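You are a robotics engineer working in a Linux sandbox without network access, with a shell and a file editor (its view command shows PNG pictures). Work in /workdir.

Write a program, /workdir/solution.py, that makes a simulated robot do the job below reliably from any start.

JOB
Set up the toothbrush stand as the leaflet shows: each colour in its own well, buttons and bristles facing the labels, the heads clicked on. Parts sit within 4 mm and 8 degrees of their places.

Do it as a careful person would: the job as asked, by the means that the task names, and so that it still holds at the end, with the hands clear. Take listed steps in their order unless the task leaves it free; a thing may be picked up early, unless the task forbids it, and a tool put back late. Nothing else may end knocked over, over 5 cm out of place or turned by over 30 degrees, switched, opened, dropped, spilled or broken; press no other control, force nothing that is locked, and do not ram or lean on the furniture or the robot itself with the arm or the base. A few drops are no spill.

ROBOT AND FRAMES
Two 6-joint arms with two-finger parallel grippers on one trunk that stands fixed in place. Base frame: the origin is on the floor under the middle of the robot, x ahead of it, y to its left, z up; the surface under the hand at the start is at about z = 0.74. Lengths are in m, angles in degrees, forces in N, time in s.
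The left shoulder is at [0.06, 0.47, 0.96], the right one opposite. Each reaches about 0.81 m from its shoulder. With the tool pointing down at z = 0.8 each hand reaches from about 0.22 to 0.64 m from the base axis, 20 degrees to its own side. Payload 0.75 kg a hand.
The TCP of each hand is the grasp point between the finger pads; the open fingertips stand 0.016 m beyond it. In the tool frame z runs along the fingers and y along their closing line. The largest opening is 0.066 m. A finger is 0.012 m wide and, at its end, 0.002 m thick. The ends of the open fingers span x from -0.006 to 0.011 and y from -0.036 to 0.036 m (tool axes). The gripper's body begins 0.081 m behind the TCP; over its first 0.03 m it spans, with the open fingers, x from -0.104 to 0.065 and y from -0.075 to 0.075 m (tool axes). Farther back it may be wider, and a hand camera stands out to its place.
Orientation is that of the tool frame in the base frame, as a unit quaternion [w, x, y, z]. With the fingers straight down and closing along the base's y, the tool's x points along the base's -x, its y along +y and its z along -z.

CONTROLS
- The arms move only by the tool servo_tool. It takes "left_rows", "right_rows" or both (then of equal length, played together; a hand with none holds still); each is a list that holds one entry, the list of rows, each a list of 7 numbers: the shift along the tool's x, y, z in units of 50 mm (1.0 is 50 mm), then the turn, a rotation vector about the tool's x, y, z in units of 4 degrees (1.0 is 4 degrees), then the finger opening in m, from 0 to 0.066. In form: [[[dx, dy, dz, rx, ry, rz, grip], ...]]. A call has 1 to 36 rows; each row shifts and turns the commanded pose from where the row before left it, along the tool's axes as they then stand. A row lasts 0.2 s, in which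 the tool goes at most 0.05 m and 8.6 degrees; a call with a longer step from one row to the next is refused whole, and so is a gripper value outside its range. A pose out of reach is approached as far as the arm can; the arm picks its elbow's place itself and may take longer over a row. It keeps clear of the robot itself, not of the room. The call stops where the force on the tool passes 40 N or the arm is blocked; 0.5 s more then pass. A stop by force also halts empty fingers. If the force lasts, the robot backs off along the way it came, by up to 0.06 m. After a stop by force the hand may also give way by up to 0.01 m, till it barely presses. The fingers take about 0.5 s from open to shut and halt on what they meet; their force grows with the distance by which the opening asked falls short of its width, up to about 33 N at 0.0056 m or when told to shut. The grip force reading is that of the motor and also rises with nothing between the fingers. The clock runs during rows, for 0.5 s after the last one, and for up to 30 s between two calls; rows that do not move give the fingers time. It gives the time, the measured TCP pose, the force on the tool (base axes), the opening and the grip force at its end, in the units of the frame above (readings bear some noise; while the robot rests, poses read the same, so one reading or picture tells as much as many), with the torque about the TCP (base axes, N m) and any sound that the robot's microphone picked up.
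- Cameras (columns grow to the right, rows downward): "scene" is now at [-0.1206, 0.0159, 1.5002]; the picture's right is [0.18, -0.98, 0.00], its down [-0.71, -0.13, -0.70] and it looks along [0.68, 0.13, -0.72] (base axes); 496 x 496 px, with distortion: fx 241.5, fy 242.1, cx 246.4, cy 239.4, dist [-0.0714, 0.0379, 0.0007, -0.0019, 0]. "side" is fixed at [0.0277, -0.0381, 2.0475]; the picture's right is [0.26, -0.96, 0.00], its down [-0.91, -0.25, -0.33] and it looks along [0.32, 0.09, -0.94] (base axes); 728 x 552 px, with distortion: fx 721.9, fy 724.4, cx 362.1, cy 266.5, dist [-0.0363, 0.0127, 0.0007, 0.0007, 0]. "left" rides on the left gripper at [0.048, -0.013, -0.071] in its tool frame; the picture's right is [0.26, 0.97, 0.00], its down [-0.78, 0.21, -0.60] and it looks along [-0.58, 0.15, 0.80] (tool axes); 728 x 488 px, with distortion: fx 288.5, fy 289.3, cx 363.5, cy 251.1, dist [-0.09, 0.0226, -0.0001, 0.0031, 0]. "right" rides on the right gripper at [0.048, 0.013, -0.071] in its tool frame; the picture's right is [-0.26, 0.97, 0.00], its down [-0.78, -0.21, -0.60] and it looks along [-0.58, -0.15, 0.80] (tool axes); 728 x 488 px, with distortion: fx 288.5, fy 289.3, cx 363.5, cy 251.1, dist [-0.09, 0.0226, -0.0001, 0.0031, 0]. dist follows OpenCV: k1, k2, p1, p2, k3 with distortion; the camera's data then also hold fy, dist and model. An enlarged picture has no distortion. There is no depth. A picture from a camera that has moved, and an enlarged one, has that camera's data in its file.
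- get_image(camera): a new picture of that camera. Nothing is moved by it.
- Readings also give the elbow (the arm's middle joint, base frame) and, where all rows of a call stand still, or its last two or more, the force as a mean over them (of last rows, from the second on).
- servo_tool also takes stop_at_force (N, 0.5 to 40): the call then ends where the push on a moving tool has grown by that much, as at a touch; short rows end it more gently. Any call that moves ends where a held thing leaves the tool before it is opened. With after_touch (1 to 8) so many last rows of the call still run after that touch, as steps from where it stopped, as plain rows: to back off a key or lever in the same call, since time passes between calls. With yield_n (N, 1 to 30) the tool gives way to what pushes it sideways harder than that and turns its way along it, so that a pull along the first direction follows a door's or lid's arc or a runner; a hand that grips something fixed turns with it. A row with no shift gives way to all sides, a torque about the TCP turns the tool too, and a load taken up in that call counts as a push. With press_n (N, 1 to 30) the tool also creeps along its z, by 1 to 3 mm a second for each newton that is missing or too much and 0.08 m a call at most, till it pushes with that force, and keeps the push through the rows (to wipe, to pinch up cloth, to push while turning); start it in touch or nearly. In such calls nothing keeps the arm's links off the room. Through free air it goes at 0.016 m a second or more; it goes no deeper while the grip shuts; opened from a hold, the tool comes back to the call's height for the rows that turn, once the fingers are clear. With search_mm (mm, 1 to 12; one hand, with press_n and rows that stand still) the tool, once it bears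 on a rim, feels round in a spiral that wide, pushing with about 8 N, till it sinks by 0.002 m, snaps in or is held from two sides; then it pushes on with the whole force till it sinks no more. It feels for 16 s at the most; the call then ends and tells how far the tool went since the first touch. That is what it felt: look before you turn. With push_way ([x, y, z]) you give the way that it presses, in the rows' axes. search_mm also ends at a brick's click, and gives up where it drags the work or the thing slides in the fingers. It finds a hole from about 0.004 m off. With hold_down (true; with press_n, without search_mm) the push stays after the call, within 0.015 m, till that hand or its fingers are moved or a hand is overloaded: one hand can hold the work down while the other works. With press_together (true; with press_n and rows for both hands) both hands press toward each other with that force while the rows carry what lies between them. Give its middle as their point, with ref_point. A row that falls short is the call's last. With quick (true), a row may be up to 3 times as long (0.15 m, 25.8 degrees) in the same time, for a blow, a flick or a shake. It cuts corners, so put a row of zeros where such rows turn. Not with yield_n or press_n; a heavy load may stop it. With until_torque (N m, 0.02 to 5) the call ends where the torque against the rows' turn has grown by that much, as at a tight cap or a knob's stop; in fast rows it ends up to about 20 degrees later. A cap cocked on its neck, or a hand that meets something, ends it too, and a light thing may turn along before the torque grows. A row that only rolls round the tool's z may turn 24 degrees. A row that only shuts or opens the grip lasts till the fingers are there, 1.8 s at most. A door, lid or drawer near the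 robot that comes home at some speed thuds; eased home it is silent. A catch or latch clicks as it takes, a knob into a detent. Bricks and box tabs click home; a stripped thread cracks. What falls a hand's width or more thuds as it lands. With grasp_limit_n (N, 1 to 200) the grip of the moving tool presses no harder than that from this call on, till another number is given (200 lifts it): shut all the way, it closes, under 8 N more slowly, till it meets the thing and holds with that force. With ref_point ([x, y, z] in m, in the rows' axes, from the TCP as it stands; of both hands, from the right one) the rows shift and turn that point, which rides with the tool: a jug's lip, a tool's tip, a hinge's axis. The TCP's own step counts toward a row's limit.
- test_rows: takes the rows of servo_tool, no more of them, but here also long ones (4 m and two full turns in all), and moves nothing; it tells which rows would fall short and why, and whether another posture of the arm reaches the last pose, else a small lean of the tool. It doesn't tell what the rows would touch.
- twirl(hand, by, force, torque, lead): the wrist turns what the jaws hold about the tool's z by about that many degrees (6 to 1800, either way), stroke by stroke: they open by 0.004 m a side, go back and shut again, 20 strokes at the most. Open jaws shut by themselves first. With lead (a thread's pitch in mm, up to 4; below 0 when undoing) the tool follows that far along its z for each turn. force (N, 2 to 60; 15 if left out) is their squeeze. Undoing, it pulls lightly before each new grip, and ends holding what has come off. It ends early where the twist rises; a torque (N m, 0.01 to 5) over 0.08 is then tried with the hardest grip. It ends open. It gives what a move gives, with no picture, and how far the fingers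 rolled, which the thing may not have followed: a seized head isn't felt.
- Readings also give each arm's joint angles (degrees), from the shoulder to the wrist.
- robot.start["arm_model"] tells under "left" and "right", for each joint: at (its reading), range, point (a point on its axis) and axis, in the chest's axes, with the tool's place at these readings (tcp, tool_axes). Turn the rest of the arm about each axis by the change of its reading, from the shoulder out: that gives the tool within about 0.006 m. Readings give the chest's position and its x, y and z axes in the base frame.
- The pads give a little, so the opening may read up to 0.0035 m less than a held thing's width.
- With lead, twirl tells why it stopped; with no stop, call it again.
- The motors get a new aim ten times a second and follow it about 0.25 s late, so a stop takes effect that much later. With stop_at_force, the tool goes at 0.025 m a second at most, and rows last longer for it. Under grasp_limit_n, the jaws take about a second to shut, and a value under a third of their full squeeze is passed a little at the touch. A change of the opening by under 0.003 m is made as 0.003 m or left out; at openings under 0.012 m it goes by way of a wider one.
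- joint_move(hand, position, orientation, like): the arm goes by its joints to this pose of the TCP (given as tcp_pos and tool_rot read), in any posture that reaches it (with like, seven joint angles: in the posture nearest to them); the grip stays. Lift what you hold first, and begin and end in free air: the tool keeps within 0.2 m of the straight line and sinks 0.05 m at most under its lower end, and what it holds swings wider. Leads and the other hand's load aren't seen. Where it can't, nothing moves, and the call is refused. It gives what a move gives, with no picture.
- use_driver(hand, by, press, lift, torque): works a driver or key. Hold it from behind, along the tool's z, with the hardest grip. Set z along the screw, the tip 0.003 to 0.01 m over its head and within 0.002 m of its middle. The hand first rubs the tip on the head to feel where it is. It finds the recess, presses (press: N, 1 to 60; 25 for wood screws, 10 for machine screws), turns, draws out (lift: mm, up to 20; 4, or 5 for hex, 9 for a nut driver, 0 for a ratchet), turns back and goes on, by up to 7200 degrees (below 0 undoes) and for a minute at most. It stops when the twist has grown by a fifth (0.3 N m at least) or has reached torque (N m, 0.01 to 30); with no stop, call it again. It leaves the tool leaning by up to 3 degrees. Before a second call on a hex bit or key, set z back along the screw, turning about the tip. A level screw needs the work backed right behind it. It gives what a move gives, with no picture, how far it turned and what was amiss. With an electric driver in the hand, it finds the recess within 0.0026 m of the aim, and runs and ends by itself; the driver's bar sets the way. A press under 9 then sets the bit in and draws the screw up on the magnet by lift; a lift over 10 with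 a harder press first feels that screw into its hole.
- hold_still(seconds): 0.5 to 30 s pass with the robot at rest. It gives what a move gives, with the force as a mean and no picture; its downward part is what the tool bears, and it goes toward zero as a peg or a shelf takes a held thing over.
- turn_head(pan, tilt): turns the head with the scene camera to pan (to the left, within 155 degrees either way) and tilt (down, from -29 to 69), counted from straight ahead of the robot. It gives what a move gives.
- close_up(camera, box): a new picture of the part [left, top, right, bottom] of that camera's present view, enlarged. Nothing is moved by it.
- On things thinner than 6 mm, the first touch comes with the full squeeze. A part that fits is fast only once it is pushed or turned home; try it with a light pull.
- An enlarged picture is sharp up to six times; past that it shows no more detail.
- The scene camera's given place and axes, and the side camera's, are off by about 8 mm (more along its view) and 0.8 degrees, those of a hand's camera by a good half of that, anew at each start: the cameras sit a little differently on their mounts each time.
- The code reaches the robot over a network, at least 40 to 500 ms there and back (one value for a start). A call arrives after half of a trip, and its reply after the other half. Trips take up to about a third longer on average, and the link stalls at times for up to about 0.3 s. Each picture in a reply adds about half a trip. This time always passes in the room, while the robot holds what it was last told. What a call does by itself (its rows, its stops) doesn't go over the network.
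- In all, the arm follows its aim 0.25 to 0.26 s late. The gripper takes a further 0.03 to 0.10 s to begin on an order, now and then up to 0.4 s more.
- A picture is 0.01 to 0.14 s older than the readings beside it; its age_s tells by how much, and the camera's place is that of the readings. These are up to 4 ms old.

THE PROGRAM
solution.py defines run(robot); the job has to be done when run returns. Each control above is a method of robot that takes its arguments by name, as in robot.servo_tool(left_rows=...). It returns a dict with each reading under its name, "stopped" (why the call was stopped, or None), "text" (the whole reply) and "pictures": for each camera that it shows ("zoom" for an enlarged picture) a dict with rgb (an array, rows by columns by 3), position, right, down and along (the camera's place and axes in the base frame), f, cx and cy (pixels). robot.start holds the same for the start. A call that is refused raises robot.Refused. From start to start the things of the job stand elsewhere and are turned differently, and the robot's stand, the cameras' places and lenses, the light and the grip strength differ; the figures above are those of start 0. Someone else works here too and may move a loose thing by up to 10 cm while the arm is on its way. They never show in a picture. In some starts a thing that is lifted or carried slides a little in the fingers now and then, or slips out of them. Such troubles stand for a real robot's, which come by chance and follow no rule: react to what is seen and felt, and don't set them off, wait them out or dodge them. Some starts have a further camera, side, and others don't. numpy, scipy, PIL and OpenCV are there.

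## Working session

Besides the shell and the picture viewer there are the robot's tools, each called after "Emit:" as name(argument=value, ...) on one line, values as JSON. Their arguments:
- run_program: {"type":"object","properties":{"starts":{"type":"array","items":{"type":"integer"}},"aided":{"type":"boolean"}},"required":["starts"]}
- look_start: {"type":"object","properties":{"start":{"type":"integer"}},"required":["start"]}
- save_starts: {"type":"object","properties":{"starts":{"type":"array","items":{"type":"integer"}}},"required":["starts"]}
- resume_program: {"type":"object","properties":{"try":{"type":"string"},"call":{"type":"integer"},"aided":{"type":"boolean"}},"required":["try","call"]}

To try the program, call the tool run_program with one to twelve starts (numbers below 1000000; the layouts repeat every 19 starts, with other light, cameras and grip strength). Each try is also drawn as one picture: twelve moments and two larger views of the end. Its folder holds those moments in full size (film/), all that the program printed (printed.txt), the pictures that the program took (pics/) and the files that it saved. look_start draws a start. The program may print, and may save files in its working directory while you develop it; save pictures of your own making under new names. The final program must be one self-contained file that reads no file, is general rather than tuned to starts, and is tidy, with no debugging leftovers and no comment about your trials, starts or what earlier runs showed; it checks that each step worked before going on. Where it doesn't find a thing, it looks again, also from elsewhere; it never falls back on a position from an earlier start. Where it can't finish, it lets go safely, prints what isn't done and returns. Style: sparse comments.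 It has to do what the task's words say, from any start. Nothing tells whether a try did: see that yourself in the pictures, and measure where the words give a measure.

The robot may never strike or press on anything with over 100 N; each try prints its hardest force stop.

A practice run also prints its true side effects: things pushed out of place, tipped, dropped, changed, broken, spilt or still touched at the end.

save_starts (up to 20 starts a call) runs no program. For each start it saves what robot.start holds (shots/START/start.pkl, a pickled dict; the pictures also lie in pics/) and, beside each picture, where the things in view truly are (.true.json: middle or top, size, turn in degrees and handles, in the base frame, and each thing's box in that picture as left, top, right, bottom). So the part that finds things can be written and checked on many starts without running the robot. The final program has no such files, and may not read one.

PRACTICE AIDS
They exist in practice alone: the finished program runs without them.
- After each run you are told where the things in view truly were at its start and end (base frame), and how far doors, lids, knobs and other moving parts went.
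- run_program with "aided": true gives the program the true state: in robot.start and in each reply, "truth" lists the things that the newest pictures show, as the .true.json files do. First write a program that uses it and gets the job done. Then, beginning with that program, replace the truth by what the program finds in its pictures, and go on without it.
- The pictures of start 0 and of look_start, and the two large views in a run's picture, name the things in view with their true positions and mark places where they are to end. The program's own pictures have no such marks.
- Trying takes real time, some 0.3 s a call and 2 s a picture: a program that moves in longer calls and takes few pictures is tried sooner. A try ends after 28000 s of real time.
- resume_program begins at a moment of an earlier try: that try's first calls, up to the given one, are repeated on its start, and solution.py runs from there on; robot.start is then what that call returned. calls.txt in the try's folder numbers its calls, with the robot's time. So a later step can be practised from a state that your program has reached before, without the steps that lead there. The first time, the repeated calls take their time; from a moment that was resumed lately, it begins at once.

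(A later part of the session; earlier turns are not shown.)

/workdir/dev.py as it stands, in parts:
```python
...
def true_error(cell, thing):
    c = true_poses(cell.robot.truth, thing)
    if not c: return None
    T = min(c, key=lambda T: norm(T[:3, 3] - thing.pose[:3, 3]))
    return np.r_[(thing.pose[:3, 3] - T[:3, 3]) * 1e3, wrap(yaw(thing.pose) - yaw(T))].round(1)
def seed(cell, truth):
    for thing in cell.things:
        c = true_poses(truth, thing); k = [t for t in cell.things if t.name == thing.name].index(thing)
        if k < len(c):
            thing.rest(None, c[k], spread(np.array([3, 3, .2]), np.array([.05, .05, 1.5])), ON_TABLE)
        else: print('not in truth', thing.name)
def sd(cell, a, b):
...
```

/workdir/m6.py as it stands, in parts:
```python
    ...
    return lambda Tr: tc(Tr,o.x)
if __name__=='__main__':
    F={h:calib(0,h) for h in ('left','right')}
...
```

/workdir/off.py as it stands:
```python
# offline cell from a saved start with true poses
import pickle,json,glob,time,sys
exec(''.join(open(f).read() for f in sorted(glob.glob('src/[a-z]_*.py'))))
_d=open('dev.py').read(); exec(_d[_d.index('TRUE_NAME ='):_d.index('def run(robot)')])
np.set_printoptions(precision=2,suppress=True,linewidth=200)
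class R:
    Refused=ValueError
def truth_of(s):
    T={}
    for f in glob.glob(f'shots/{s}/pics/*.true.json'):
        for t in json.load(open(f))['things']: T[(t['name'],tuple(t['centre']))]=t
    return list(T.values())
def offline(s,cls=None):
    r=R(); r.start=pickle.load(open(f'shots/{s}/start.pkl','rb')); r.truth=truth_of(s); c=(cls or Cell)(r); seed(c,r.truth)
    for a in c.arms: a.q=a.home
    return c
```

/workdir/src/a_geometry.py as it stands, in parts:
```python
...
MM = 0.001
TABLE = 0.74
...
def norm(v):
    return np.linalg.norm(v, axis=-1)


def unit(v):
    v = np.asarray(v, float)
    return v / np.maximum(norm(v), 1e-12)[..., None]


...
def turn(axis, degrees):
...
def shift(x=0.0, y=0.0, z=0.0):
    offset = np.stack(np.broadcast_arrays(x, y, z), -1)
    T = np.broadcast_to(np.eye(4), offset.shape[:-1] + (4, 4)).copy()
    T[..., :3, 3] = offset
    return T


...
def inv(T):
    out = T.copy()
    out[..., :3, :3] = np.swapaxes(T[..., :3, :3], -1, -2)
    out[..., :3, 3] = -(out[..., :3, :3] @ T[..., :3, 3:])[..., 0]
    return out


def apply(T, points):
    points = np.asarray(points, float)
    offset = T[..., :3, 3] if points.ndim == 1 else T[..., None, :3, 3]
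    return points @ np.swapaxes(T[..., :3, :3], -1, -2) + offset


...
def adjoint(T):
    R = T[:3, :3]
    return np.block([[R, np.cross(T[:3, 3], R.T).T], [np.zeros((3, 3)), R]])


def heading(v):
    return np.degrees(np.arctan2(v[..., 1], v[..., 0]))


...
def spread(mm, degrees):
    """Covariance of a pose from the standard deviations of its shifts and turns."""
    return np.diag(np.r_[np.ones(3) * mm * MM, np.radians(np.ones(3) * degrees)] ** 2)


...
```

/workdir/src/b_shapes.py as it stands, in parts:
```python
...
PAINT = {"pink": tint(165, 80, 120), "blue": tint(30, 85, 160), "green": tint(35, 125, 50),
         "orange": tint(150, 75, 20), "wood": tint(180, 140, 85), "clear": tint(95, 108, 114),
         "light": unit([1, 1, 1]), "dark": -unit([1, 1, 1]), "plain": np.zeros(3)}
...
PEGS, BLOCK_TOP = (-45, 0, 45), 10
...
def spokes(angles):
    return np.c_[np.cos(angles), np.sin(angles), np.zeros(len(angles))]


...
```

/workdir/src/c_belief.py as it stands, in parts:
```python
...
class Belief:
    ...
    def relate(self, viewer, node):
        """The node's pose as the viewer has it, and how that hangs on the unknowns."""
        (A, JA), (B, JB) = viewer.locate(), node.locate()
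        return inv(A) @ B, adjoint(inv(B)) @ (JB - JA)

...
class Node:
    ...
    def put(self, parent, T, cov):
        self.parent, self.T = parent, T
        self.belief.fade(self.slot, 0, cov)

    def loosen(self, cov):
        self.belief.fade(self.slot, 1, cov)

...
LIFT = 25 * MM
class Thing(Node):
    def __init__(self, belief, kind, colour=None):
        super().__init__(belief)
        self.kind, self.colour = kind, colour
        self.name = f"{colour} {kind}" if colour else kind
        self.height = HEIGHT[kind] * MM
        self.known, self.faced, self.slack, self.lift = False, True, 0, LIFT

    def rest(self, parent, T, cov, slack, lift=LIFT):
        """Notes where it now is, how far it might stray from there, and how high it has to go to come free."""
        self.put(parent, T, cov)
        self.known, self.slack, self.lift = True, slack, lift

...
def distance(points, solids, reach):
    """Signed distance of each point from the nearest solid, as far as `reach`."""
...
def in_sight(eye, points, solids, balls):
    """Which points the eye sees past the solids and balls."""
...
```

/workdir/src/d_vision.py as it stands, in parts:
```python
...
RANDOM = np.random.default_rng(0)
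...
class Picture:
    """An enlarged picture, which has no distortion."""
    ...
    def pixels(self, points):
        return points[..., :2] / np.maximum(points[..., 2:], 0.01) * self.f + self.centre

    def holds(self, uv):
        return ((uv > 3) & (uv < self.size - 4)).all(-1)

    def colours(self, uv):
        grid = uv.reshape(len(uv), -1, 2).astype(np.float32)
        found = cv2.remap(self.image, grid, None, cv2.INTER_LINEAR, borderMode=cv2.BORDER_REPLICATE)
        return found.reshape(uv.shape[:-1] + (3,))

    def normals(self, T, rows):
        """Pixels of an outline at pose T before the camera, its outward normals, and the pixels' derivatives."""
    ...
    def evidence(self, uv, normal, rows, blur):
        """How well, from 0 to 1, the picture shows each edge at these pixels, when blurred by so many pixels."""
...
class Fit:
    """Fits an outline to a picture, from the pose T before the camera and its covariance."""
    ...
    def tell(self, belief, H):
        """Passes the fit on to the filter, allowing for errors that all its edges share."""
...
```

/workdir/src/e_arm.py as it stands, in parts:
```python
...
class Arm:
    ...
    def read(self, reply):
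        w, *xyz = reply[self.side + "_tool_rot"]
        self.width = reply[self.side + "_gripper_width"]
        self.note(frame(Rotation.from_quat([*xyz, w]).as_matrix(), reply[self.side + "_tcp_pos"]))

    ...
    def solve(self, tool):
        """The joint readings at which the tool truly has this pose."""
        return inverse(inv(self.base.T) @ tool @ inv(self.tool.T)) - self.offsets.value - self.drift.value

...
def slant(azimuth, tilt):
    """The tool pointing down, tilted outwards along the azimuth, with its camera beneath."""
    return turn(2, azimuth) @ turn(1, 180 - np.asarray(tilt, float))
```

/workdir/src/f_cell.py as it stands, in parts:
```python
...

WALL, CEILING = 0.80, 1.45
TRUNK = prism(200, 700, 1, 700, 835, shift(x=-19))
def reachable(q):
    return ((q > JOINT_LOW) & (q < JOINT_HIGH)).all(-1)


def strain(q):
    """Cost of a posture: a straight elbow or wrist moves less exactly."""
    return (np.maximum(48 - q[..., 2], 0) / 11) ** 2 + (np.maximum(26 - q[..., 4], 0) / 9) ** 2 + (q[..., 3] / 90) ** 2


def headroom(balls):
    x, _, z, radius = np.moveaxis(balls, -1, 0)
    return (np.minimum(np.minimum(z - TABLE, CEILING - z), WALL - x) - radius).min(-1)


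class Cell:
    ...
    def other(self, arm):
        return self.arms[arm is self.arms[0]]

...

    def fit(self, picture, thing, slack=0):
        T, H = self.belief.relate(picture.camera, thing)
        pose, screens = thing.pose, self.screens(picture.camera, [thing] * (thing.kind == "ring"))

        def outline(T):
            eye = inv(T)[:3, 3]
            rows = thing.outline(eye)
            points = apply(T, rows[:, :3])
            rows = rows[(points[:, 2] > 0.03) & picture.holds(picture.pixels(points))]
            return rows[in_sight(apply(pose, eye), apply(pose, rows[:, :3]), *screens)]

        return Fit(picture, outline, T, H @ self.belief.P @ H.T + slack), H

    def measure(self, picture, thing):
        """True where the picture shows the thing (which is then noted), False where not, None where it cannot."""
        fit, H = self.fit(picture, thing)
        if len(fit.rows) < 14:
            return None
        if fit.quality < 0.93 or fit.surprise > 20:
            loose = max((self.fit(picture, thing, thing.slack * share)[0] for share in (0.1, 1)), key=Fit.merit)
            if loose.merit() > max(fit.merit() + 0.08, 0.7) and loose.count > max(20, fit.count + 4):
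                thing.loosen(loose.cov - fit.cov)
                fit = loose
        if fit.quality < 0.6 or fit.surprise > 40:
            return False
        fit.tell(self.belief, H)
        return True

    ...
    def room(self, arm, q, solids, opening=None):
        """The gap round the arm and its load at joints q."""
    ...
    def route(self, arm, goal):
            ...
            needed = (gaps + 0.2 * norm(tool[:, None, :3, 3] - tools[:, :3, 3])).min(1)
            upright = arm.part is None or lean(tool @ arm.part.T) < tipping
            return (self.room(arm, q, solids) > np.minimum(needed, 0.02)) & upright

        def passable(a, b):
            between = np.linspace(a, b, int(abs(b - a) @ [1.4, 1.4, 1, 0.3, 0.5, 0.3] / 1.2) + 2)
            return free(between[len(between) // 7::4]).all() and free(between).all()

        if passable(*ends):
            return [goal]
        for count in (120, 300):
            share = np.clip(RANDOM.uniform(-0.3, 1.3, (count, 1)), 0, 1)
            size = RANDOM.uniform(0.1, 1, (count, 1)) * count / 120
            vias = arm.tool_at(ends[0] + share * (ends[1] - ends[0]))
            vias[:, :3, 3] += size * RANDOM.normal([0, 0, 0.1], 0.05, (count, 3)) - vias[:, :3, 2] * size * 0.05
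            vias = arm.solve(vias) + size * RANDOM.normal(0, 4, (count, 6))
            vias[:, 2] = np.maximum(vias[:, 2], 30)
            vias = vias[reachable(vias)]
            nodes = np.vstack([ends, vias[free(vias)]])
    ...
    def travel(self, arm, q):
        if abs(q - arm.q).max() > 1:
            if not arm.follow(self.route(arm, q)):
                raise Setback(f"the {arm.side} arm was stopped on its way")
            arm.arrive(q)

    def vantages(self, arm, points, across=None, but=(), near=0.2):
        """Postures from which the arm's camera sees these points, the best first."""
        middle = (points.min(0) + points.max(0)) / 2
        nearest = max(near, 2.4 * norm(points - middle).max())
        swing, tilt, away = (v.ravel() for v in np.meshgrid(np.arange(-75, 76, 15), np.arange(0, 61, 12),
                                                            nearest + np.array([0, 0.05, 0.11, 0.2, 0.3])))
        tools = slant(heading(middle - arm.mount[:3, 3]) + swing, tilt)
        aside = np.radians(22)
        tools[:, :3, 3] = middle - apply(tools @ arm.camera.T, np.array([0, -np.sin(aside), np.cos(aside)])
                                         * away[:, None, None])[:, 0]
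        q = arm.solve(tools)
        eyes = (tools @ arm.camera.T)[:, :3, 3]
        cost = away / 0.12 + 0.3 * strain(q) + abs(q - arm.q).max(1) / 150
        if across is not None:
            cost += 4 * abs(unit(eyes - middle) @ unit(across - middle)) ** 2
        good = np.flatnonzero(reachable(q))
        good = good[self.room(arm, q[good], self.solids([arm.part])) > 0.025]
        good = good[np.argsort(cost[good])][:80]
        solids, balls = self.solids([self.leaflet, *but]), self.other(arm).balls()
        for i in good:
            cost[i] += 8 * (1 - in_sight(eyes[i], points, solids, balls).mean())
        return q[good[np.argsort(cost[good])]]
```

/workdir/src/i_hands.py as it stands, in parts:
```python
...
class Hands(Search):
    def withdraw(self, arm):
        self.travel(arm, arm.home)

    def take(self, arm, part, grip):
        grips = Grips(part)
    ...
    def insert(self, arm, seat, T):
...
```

```bash
cd /workdir; python3 - <<'E'
s=open('src/c_belief.py').read()
s=s.replace('''        self.known, self.faced, self.slack, self.lift = False, True, 0, LIFT

''','''        self.found, self.faced, self.slack, self.lift = False, kind != "handle", 0, LIFT

    @property
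    def known(self):
        return self.found and (self.parent.known if isinstance(self.parent, Thing) else True)

''').replace("self.known, self.slack, self.lift = True, slack, lift","self.found, self.slack, self.lift = True, slack, lift")
open('src/c_belief.py','w').write(s)

s=open('src/f_cell.py').read()
a=s.index("    def fit(self, picture"); b=s.index("    def measure(self")
s=s[:a]+'''    def viewer(self, picture, thing):
        """Gives, for a pose of the thing before the camera, the part of its outline that can be seen."""
        pose, screens = thing.pose, self.screens(picture.camera, [thing] * (thing.kind == "ring"))

        def outline(T):
            eye = inv(T)[:3, 3]
            rows = thing.outline(eye)
            points = apply(T, rows[:, :3])
            rows = rows[(points[:, 2] > 0.03) & picture.holds(picture.pixels(points))]
            return rows[in_sight(apply(pose, eye), apply(pose, rows[:, :3]), *screens)]

        return outline

    def fit(self, picture, thing, slack=0):
        T, H = self.belief.relate(picture.camera, thing)
        return Fit(picture, self.viewer(picture, thing), T, H @ self.belief.P @ H.T + slack), H

'''+s[b:]
s=s.replace('''def headroom(balls):
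    x, _, z, radius = np.moveaxis(balls, -1, 0)
    return (np.minimum(np.minimum(z - TABLE,''','''def headroom(balls, floor=TABLE):
    x, _, z, radius = np.moveaxis(balls, -1, 0)
    return (np.minimum(np.minimum(z - floor,''')
a=s.index("    def vantages(self")
s=s[:a]+'''    def vantages(self, arm, points, dislike=None, but=(), near=0.2, floor=TABLE):
        """Postures from which the arm's camera sees these points, as (cost, joints), the best first."""
        middle = (points.min(0) + points.max(0)) / 2
        nearest = max(near, 2.4 * norm(points - middle).max())
        swing, tilt, away = (v.ravel() for v in np.meshgrid(np.arange(-165, 166, 15), np.arange(0, 61, 12),
                                                            nearest + np.array([0, 0.05, 0.11, 0.2, 0.3])))
        tools = slant(heading(middle - arm.mount[:3, 3]) + swing, tilt)
        aside = np.radians(22)
        tools[:, :3, 3] = middle - apply(tools @ arm.camera.T, np.array([0, -np.sin(aside), np.cos(aside)])
                                         * away[:, None, None])[:, 0]
        q = arm.solve(tools)
        eyes = (tools @ arm.camera.T)[:, :3, 3]
        cost = away / 0.12 + 0.3 * strain(q) + abs(q - arm.q).max(1) / 150 + (swing / 110) ** 4
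        if dislike is not None:
            cost += dislike(unit(eyes - middle))
        good = np.flatnonzero(reachable(q))
        good = good[(self.room(arm, q[good], self.solids([arm.part])) > 0.025) & (tools[good, 2, 3] > floor + 0.04)]
        good = good[np.argsort(cost[good])][:80]
        solids, balls = self.solids([self.leaflet, *but]), self.other(arm).balls()
        for i in good:
            cost[i] += 8 * (1 - in_sight(eyes[i], points, solids, balls).mean())
        return [(cost[i], q[i]) for i in good[np.argsort(cost[good])]]

    def peer(self, arms, points, dislike=None, **options):
        """Takes one of these arms to where its camera sees the points, and gives that camera."""
        choice = [(cost, arm, q) for arm in arms for cost, q in self.vantages(arm, points, dislike, **options)[:3]]
        for _, arm, q in sorted(choice, key=lambda option: option[0]):
            try:
                self.travel(arm, q)
                return arm.camera
            except Setback:
                continue
        return self.camera
'''
s=s.replace('''        if passable(*ends):
            return [goal]
''','''        lows = arm.balls(ends, part=arm.part)
        rise = np.clip(CRUISE - (lows[..., 2] - lows[..., 3]).min(1), 0, None)
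        arch = arm.solve(shift(z=rise) @ tools)
        arch[:, 2] = np.maximum(arch[:, 2], 32)
        ways = [[goal]]
        if norm(tools[0, :2, 3] - tools[1, :2, 3]) > 0.06 and reachable(arch).all():
            ways.insert(0, [*arch, goal])
        for way in ways:
            if all(passable(a, b) for a, b in zip([arm.q, *way], way)):
                return way
''')
s=s.replace("WALL, CEILING = 0.80, 1.45","WALL, CEILING, CRUISE = 0.80, 1.45, 0.95")
s=s.replace('''    def vantages(''','''    def withdraw(self, arm):
        self.travel(arm, arm.home)

    def vantages(''')
s=s.replace("headroom(balls, floor=TABLE)","headroom(balls)").replace("z - floor,","z - TABLE,")
open('src/f_cell.py','w').write(s)
E
cat > src/h_search.py <<'E'


# ---------------------------------------------------------------- finding things

WORKTOP = (0.19, 0.8), (-0.5, 0.76)
STRIPS = (-0.5, -0.06), (-0.06, 0.34), (0.34, 0.76)
IN_SEAT = spread(np.array([1.5, 1.5, 7]), np.array([2, 2, 10]))
# For each kind: the step of the search (mm), the yaws to try, its paint, and points (mm) that show that paint.
SEARCH = {
    "leaflet": (12, range(-125, -54, 4), "light", [(x, -96 + 0.53 * z, z) for x in (-200, 200) for z in (9, 130, 250)]),
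    "stand": (5, range(0, 360, 6), "light", [(x, y, 26) for x in (-104, -52, 0, 52, 104) for y in (-8, 28)]),
    "block": (4, range(0, 180, 6), "wood", [(x, y, 10) for x in (-62, -22, 22, 62) for y in (-14, 14)]),
    "handle": (2.5, [0], None, [(0, 0, z) for z in (45, 55, 65, 75, 85)]),
    "timer": (2.5, [0], "orange", [(0, 0, z) for z in (6, 12, 76, 82)]),
    "ring": (2, [0], None, [(x, y, 8) for x in (-6.5, 6.5) for y in (-6.5, 6.5)]),
    "head": (2, range(0, 360, 45), "light", [(0, 0, z) for z in (6, 14, 22, 30)]),
    "hood": (2.5, [0], "clear", [(0, 0, z) for z in (15, 30, 45, 60, 75)]),
}


def table_grid(step):
    x, y = np.meshgrid(*(np.arange(*span, step) for span in WORKTOP))
    return np.c_[x.ravel(), y.ravel(), np.full(x.size, TABLE)]


def around(points, pad, height):
    """Corners of the space over the table round these points."""
    low, high = np.min(points, 0)[:2] - pad, np.max(points, 0)[:2] + pad
    return np.array(list(itertools.product(*zip(low, high), (TABLE, TABLE + height))))


def on_table(pose, mm, degrees):
    """Covariance of a thing that can slide, turn and roll on the table."""
    up = np.outer(pose[2, :3], pose[2, :3])
    cov = spread(0.1, 0.05)
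    cov[:3, :3] += (mm * MM) ** 2 * (np.eye(3) - up)
    cov[3:, 3:] += np.radians(degrees) ** 2 * (up + np.outer(Z, Z)) / 2
    return cov


def unlike(directions):
    """Dislike of views from these directions."""
    return lambda ways: 4 * np.max([np.zeros(len(ways)), *(ways @ way for way in directions)], 0) ** 6


class Search(Cell):
    def unexplained(self, picture, but=()):
        """The pixels that show neither an arm nor a known thing."""
        mask, view = np.zeros(picture.size[::-1], np.uint8), inv(picture.camera.pose)
        mask[3:-3, 3:-3] = 1
        out = spokes(np.radians(np.arange(15, 360, 30)))
        for T, size in self.solids(but)[1:]:
            section = np.sign(out) * size[:3] + out * (size[3] + 2 * MM)
            points = apply(view @ T, np.vstack([section + way * Z * (size[2] + 2 * MM) for way in (-1, 1)]))
            if points[:, 2].min() > 0.02:
                cv2.fillConvexPoly(mask, cv2.convexHull(picture.pixels(points).astype(np.int32)), 0)
        balls = self.screens(picture.camera)[1]
        for centre, radius in zip(apply(view, balls[:, :3]), balls[:, 3]):
            if centre[2] > max(0.3 * norm(centre), radius):
                size = int(picture.f * radius / centre[2]) + 4
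                cv2.circle(mask, picture.pixels(centre).astype(int).tolist(), size, 0, -1)
        return mask > 0

    def vacant(self, grid):
        """Which places on the table are neither taken nor behind the leaflet."""
        x, y, _ = apply(inv(self.leaflet.pose), grid).T
        behind = self.leaflet.known & (abs(x) < 0.21) & (y > -0.1)
        return ~behind & (distance(grid + 4 * MM * Z, self.solids(), 0.02) > 4 * MM)

    def scan(self, picture, thing, bearings):
        """Poses on the table at which the picture looks like the thing, as (score, pose)."""
        step, _, paint, marks = SEARCH[thing.kind]
        view, grid = inv(picture.camera.pose), table_grid(step * MM)
        grid = grid[picture.holds(picture.pixels(apply(view, grid)))]
        grid = grid[self.vacant(grid)]
        if not len(grid):
            return []
        free = self.unexplained(picture, [self.leaflet] * (thing.kind in ("handle", "timer")))
        table = np.median(picture.at(picture.image, apply(view, grid[::7])), 0)
        painted = (picture.image - table) @ PAINT[paint or thing.colour] / table.mean()
        painted = free & (painted > (0.028 if paint == "clear" else 0.15))
        found, seen = [], apply(view, grid)
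        for bearing in bearings:
            offsets = apply(bearing, np.array(marks) * MM) @ view[:3, :3].T
            likely = grid[picture.at(painted, seen[:, None] + offsets).mean(1) > 0.45]
            patches = np.round(likely[:, :2] / 0.07) @ [1, 100]
            for patch in np.unique(patches):
                places = likely[patches == patch]
                centre = places.mean(0)
                T = view @ shift(*centre) @ bearing
                rows = thing.outline(inv(T)[:3, 3])
                rows = rows[RANDOM.permutation(len(rows))[:70]]
                points = apply(T, rows[:, :3]) + ((places - centre) @ view[:3, :3].T)[:, None]
                blur = 0.6 * step * MM * picture.f / norm(T[:3, 3])
                shown = picture.evidence(picture.pixels(points), picture.normals(T, rows)[1], rows, blur)
                counted = picture.at(free, points)
                scores = (shown * counted).sum(1) / np.maximum(counted.sum(1), 0.65 * len(rows))
                found.append((scores.max(), shift(*places[scores.argmax()]) @ bearing))
        return found

    def find(self, thing, pictures, bearings):
        """Notes the thing where one of these pictures shows it on the table."""
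        guesses = [(score, pose, picture) for picture in pictures
                   for score, pose in self.scan(picture, thing, bearings) if score > 0.42]
        before, best, step = (thing.parent, thing.T), (0, None, None), SEARCH[thing.kind][0]
        for score, pose, picture in sorted(guesses, key=lambda guess: -guess[0])[:6]:
            thing.put(None, pose, 0)
            cov = on_table(pose, 0.7 * step, 5) + spread(0.5, 0.7)
            ray = unit(apply(inv(pose), picture.camera.pose[:3, 3]))
            cov[:3, :3] += np.outer(ray, ray) * (12 * MM) ** 2
            thing.found = True
            fit = Fit(picture, self.viewer(picture, thing), inv(picture.camera.pose) @ pose, cov)
            thing.found = False
            if fit.quality > 0.65 and fit.count > 16:
                best = max(best, (fit.quality + 0.5 * score, pose, fit), key=lambda option: option[0])
        _, pose, fit = best
        if fit is None:
            return thing.put(*before, 0)
        thing.rest(None, pose, on_table(pose, 40, 15), on_table(pose, 6, 12))
        fit.tell(self.belief, self.belief.relate(fit.picture.camera, thing)[1])
        if not thing.faced:
            self.face(fit.picture, thing)

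    def face(self, picture, part):
        """Finds, if the picture shows it, which way a handle's button or a head's bristles face."""
        start, scores, angles = part.T, [], np.arange(0, 360, 6)
        part.faced = True
        for angle in angles:
            part.T = start @ turn(2, angle)
            T = inv(picture.camera.pose) @ part.pose
            rows = self.viewer(picture, part)(T)
            uv, normal, _ = picture.normals(T, rows)
            scores.append((picture.evidence(uv, normal, rows, 0.8 * MM * picture.f / norm(T[:3, 3])) - 0.3).sum())
        gain = max(scores) - np.median(scores)
        part.faced = gain > 4
        self.turn_about(part, start, angles[np.argmax(scores)] * part.faced)
        return gain

    def turn_about(self, part, start, angle):
        A, slot = adjoint(turn(2, -angle)), part.slot
        part.T, P = start @ turn(2, angle), self.belief.P
        P[slot] = A @ P[slot]
        P[:, slot] = P[:, slot] @ A.T
        part.loosen(spread(0, 5 * Z))
E
python3 - <<'E'
s=open('/workdir/src/d_vision.py').read()
s=s.replace('''    def colours(self, uv):''','''    def at(self, image, points):
        at = np.clip(self.pixels(points).round().astype(int), 0, self.size - 1)
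        return image[at[..., 1], at[..., 0]]

    def colours(self, uv):''')
open('/workdir/src/d_vision.py','w').write(s)
s=open('/workdir/dev.py').read()
s=s.replace("ON_TABLE)\n        else: print('not in","on_table(c[k], 6, 12)); thing.faced = True\n        else: print('not in")
open('/workdir/dev.py','w').write(s)
E
cat > d1.py <<'E'
exec(open('off.py').read())
def load(run):
    D=pickle.load(open(glob.glob(f'runs/*_start{run}/survey.pkl')[0],'rb')); r=R(); r.start=D['start']; r.truth=truth_of(run%19)
    for sh in D['shots']:
        sh['data']['rgb']=cv2.imdecode(sh['data']['rgb'],1)
        r.truth+=[t for t in sh['truth'] or [] if 'leaflet' in t['name']]
    c=Search(r)
    for a,q in zip(c.arms,D['shots'][0]['q']): a.q=q
    return c,D
RUNS=[24,21,25,27,28,31,33,36]
if __name__=='__main__':
  for run in list(map(int,sys.argv[1:])) or RUNS:
    c,D=load(run); P=[Picture(c.camera,s['data']) for s in D['shots'] if s['tag'] in('all','wide')]; out=[]; t0=time.time()
    Q=[]; _t=Fit.tell; Fit.tell=lambda s,*a:(Q.append(s.quality),_t(s,*a)); _f=c.face; G=[]; c.face=lambda *a:G.append(_f(*a))
    for thing in [c.leaflet,c.stand,*c.handles,c.timer,c.block,*c.rings,*c.hoods]:
        c.find(thing,P[:1] if thing.kind=='leaflet' else P[1:],turn(2,np.array(SEARCH[thing.kind][1],float)))
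        e=true_error(c,thing) if thing.known else None
        out.append(thing.name[:2]+(' MISSING' if not thing.known else f" q{Q[-1]:.2f}"+('' if e is None else f" {norm(e[:2]):.0f}"+(f" y{e[3]:.0f}" if thing.kind in('stand','handle','block') else ''))+(f' g{G[-1]:.0f}' if thing.kind=='handle' else '')))
        if thing is c.block:
            G2=[]
            for h,x in zip(c.heads,PEGS):
                h.rest(c.block,shift(x*MM,0,.01),spread(.5,.3),IN_SEAT); p=P[1+(h.pose[1,3]>-.06)]; _g=_f(p,h); G2.append(f'{_g:.0f}/{true_error(c,h)[3]:.0f}')
            out.append(' '.join(G2))
    Fit.tell=_t; print(run,'|'.join(out),round(time.time()-t0))
E
python3 d1.py
```

```text
24 le q0.93 28|st q1.00 25 y1|pi q0.97 25 y2 g11|bl q0.97 25 y2 g8|gr q0.95 23 y3 g10|ti q0.95 22|bl q0.92 23 y-179|14/7 14/13 14/7|pi q1.00 22|bl q1.00 21|gr MISSING|ho q0.90 21|ho q0.88 23|ho q0.73 23 20
21 le q0.83 27|st q1.00 16 y0|pi q0.99 17 y3 g12|bl q0.98 13 y0 g12|gr q0.92 14 y2 g10|ti q0.96 13|bl q0.92 12 y-180|15/0 15/6 13/0|pi q1.00 15|bl q0.87 10|gr q0.87 10|ho q0.90 15|ho q0.87 7|ho q0.84 7 15
25 le q0.89 8|st q0.99 6 y-0|pi q0.74 3 y0 g8|bl q0.91 3 y-0 g6|gr q0.95 6 y120 g4|ti q0.92 5|bl q0.92 6 y180|12/-0 13/-0 14/6|pi q1.00 4|bl q1.00 5|gr MISSING|ho q0.89 4|ho q0.88 9|ho q0.70 8 16
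27 le q0.89 6|st q1.00 4 y-1|pi q0.97 1 y0 g10|bl q0.93 2 y-7 g7|gr q0.92 1 y-0 g10|ti q0.88 3|bl q0.92 4 y180|15/-0 14/6 14/6|pi q1.00 1|bl q1.00 1|gr q1.00 2|ho q0.96 1|ho q0.85 7|ho q0.76 5 15
28 le MISSING|st q1.00 11 y-0|pi q0.95 14 y-0 g6|bl q0.93 18 y-7 g7|gr q0.97 17 y1 g8|ti q0.82 14|bl q0.93 12 y180|13/6 13/-6 14/-0|pi q1.00 19|bl q1.00 16|gr q0.95 20|ho q0.86 183|ho q0.85 14|ho q0.87 12 15
31 le q0.89 15|st q1.00 6 y-0|pi q0.97 6 y-0 g10|bl q0.95 7 y2 g6|gr q0.94 8 y4 g9|ti q0.83 9|bl q0.92 8 y180|12/6 14/-0 11/-0|pi q1.00 9|bl q0.84 9|gr q0.82 9|ho q0.80 33|ho q0.73 9|ho q0.79 8 17
33 le q0.99 16|st q1.00 7 y-1|pi q0.92 12 y124 g7|bl q0.95 13 y2 g5|gr q0.92 10 y-2 g5|ti q0.94 6|bl q0.88 2 y179|14/-1 14/-1 14/-1|pi q1.00 15|bl q1.00 5|gr MISSING|ho q0.87 10|ho q0.90 5|ho q0.69 7 17
36 le q1.00 14|st q1.00 12 y-1|pi q0.98 10 y-0 g9|bl q0.77 11 y-3 g7|gr q0.94 10 y121 g4|ti q0.89 11|bl q0.94 11 y180|13/6 13/12 13/6|pi q1.00 11|bl q1.00 11|gr q1.00 10|ho q0.95 9|ho q0.85 11|ho q0.81 12 19
```

```bash
cd /workdir && wc -l src/*.py dev.py && cat build.sh
```

```text
  169 src/a_geometry.py
  196 src/b_shapes.py
  156 src/c_belief.py
  173 src/d_vision.py
  188 src/e_arm.py
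  213 src/f_cell.py
  128 src/g_plan.py
  144 src/h_search.py
  106 src/i_hands.py
  120 dev.py
 1593 total
#!/bin/sh
cd /workdir && cat src/[a-z]_*.py "$@" > solution.py && python3 -m py_compile solution.py && wc -l solution.py
```

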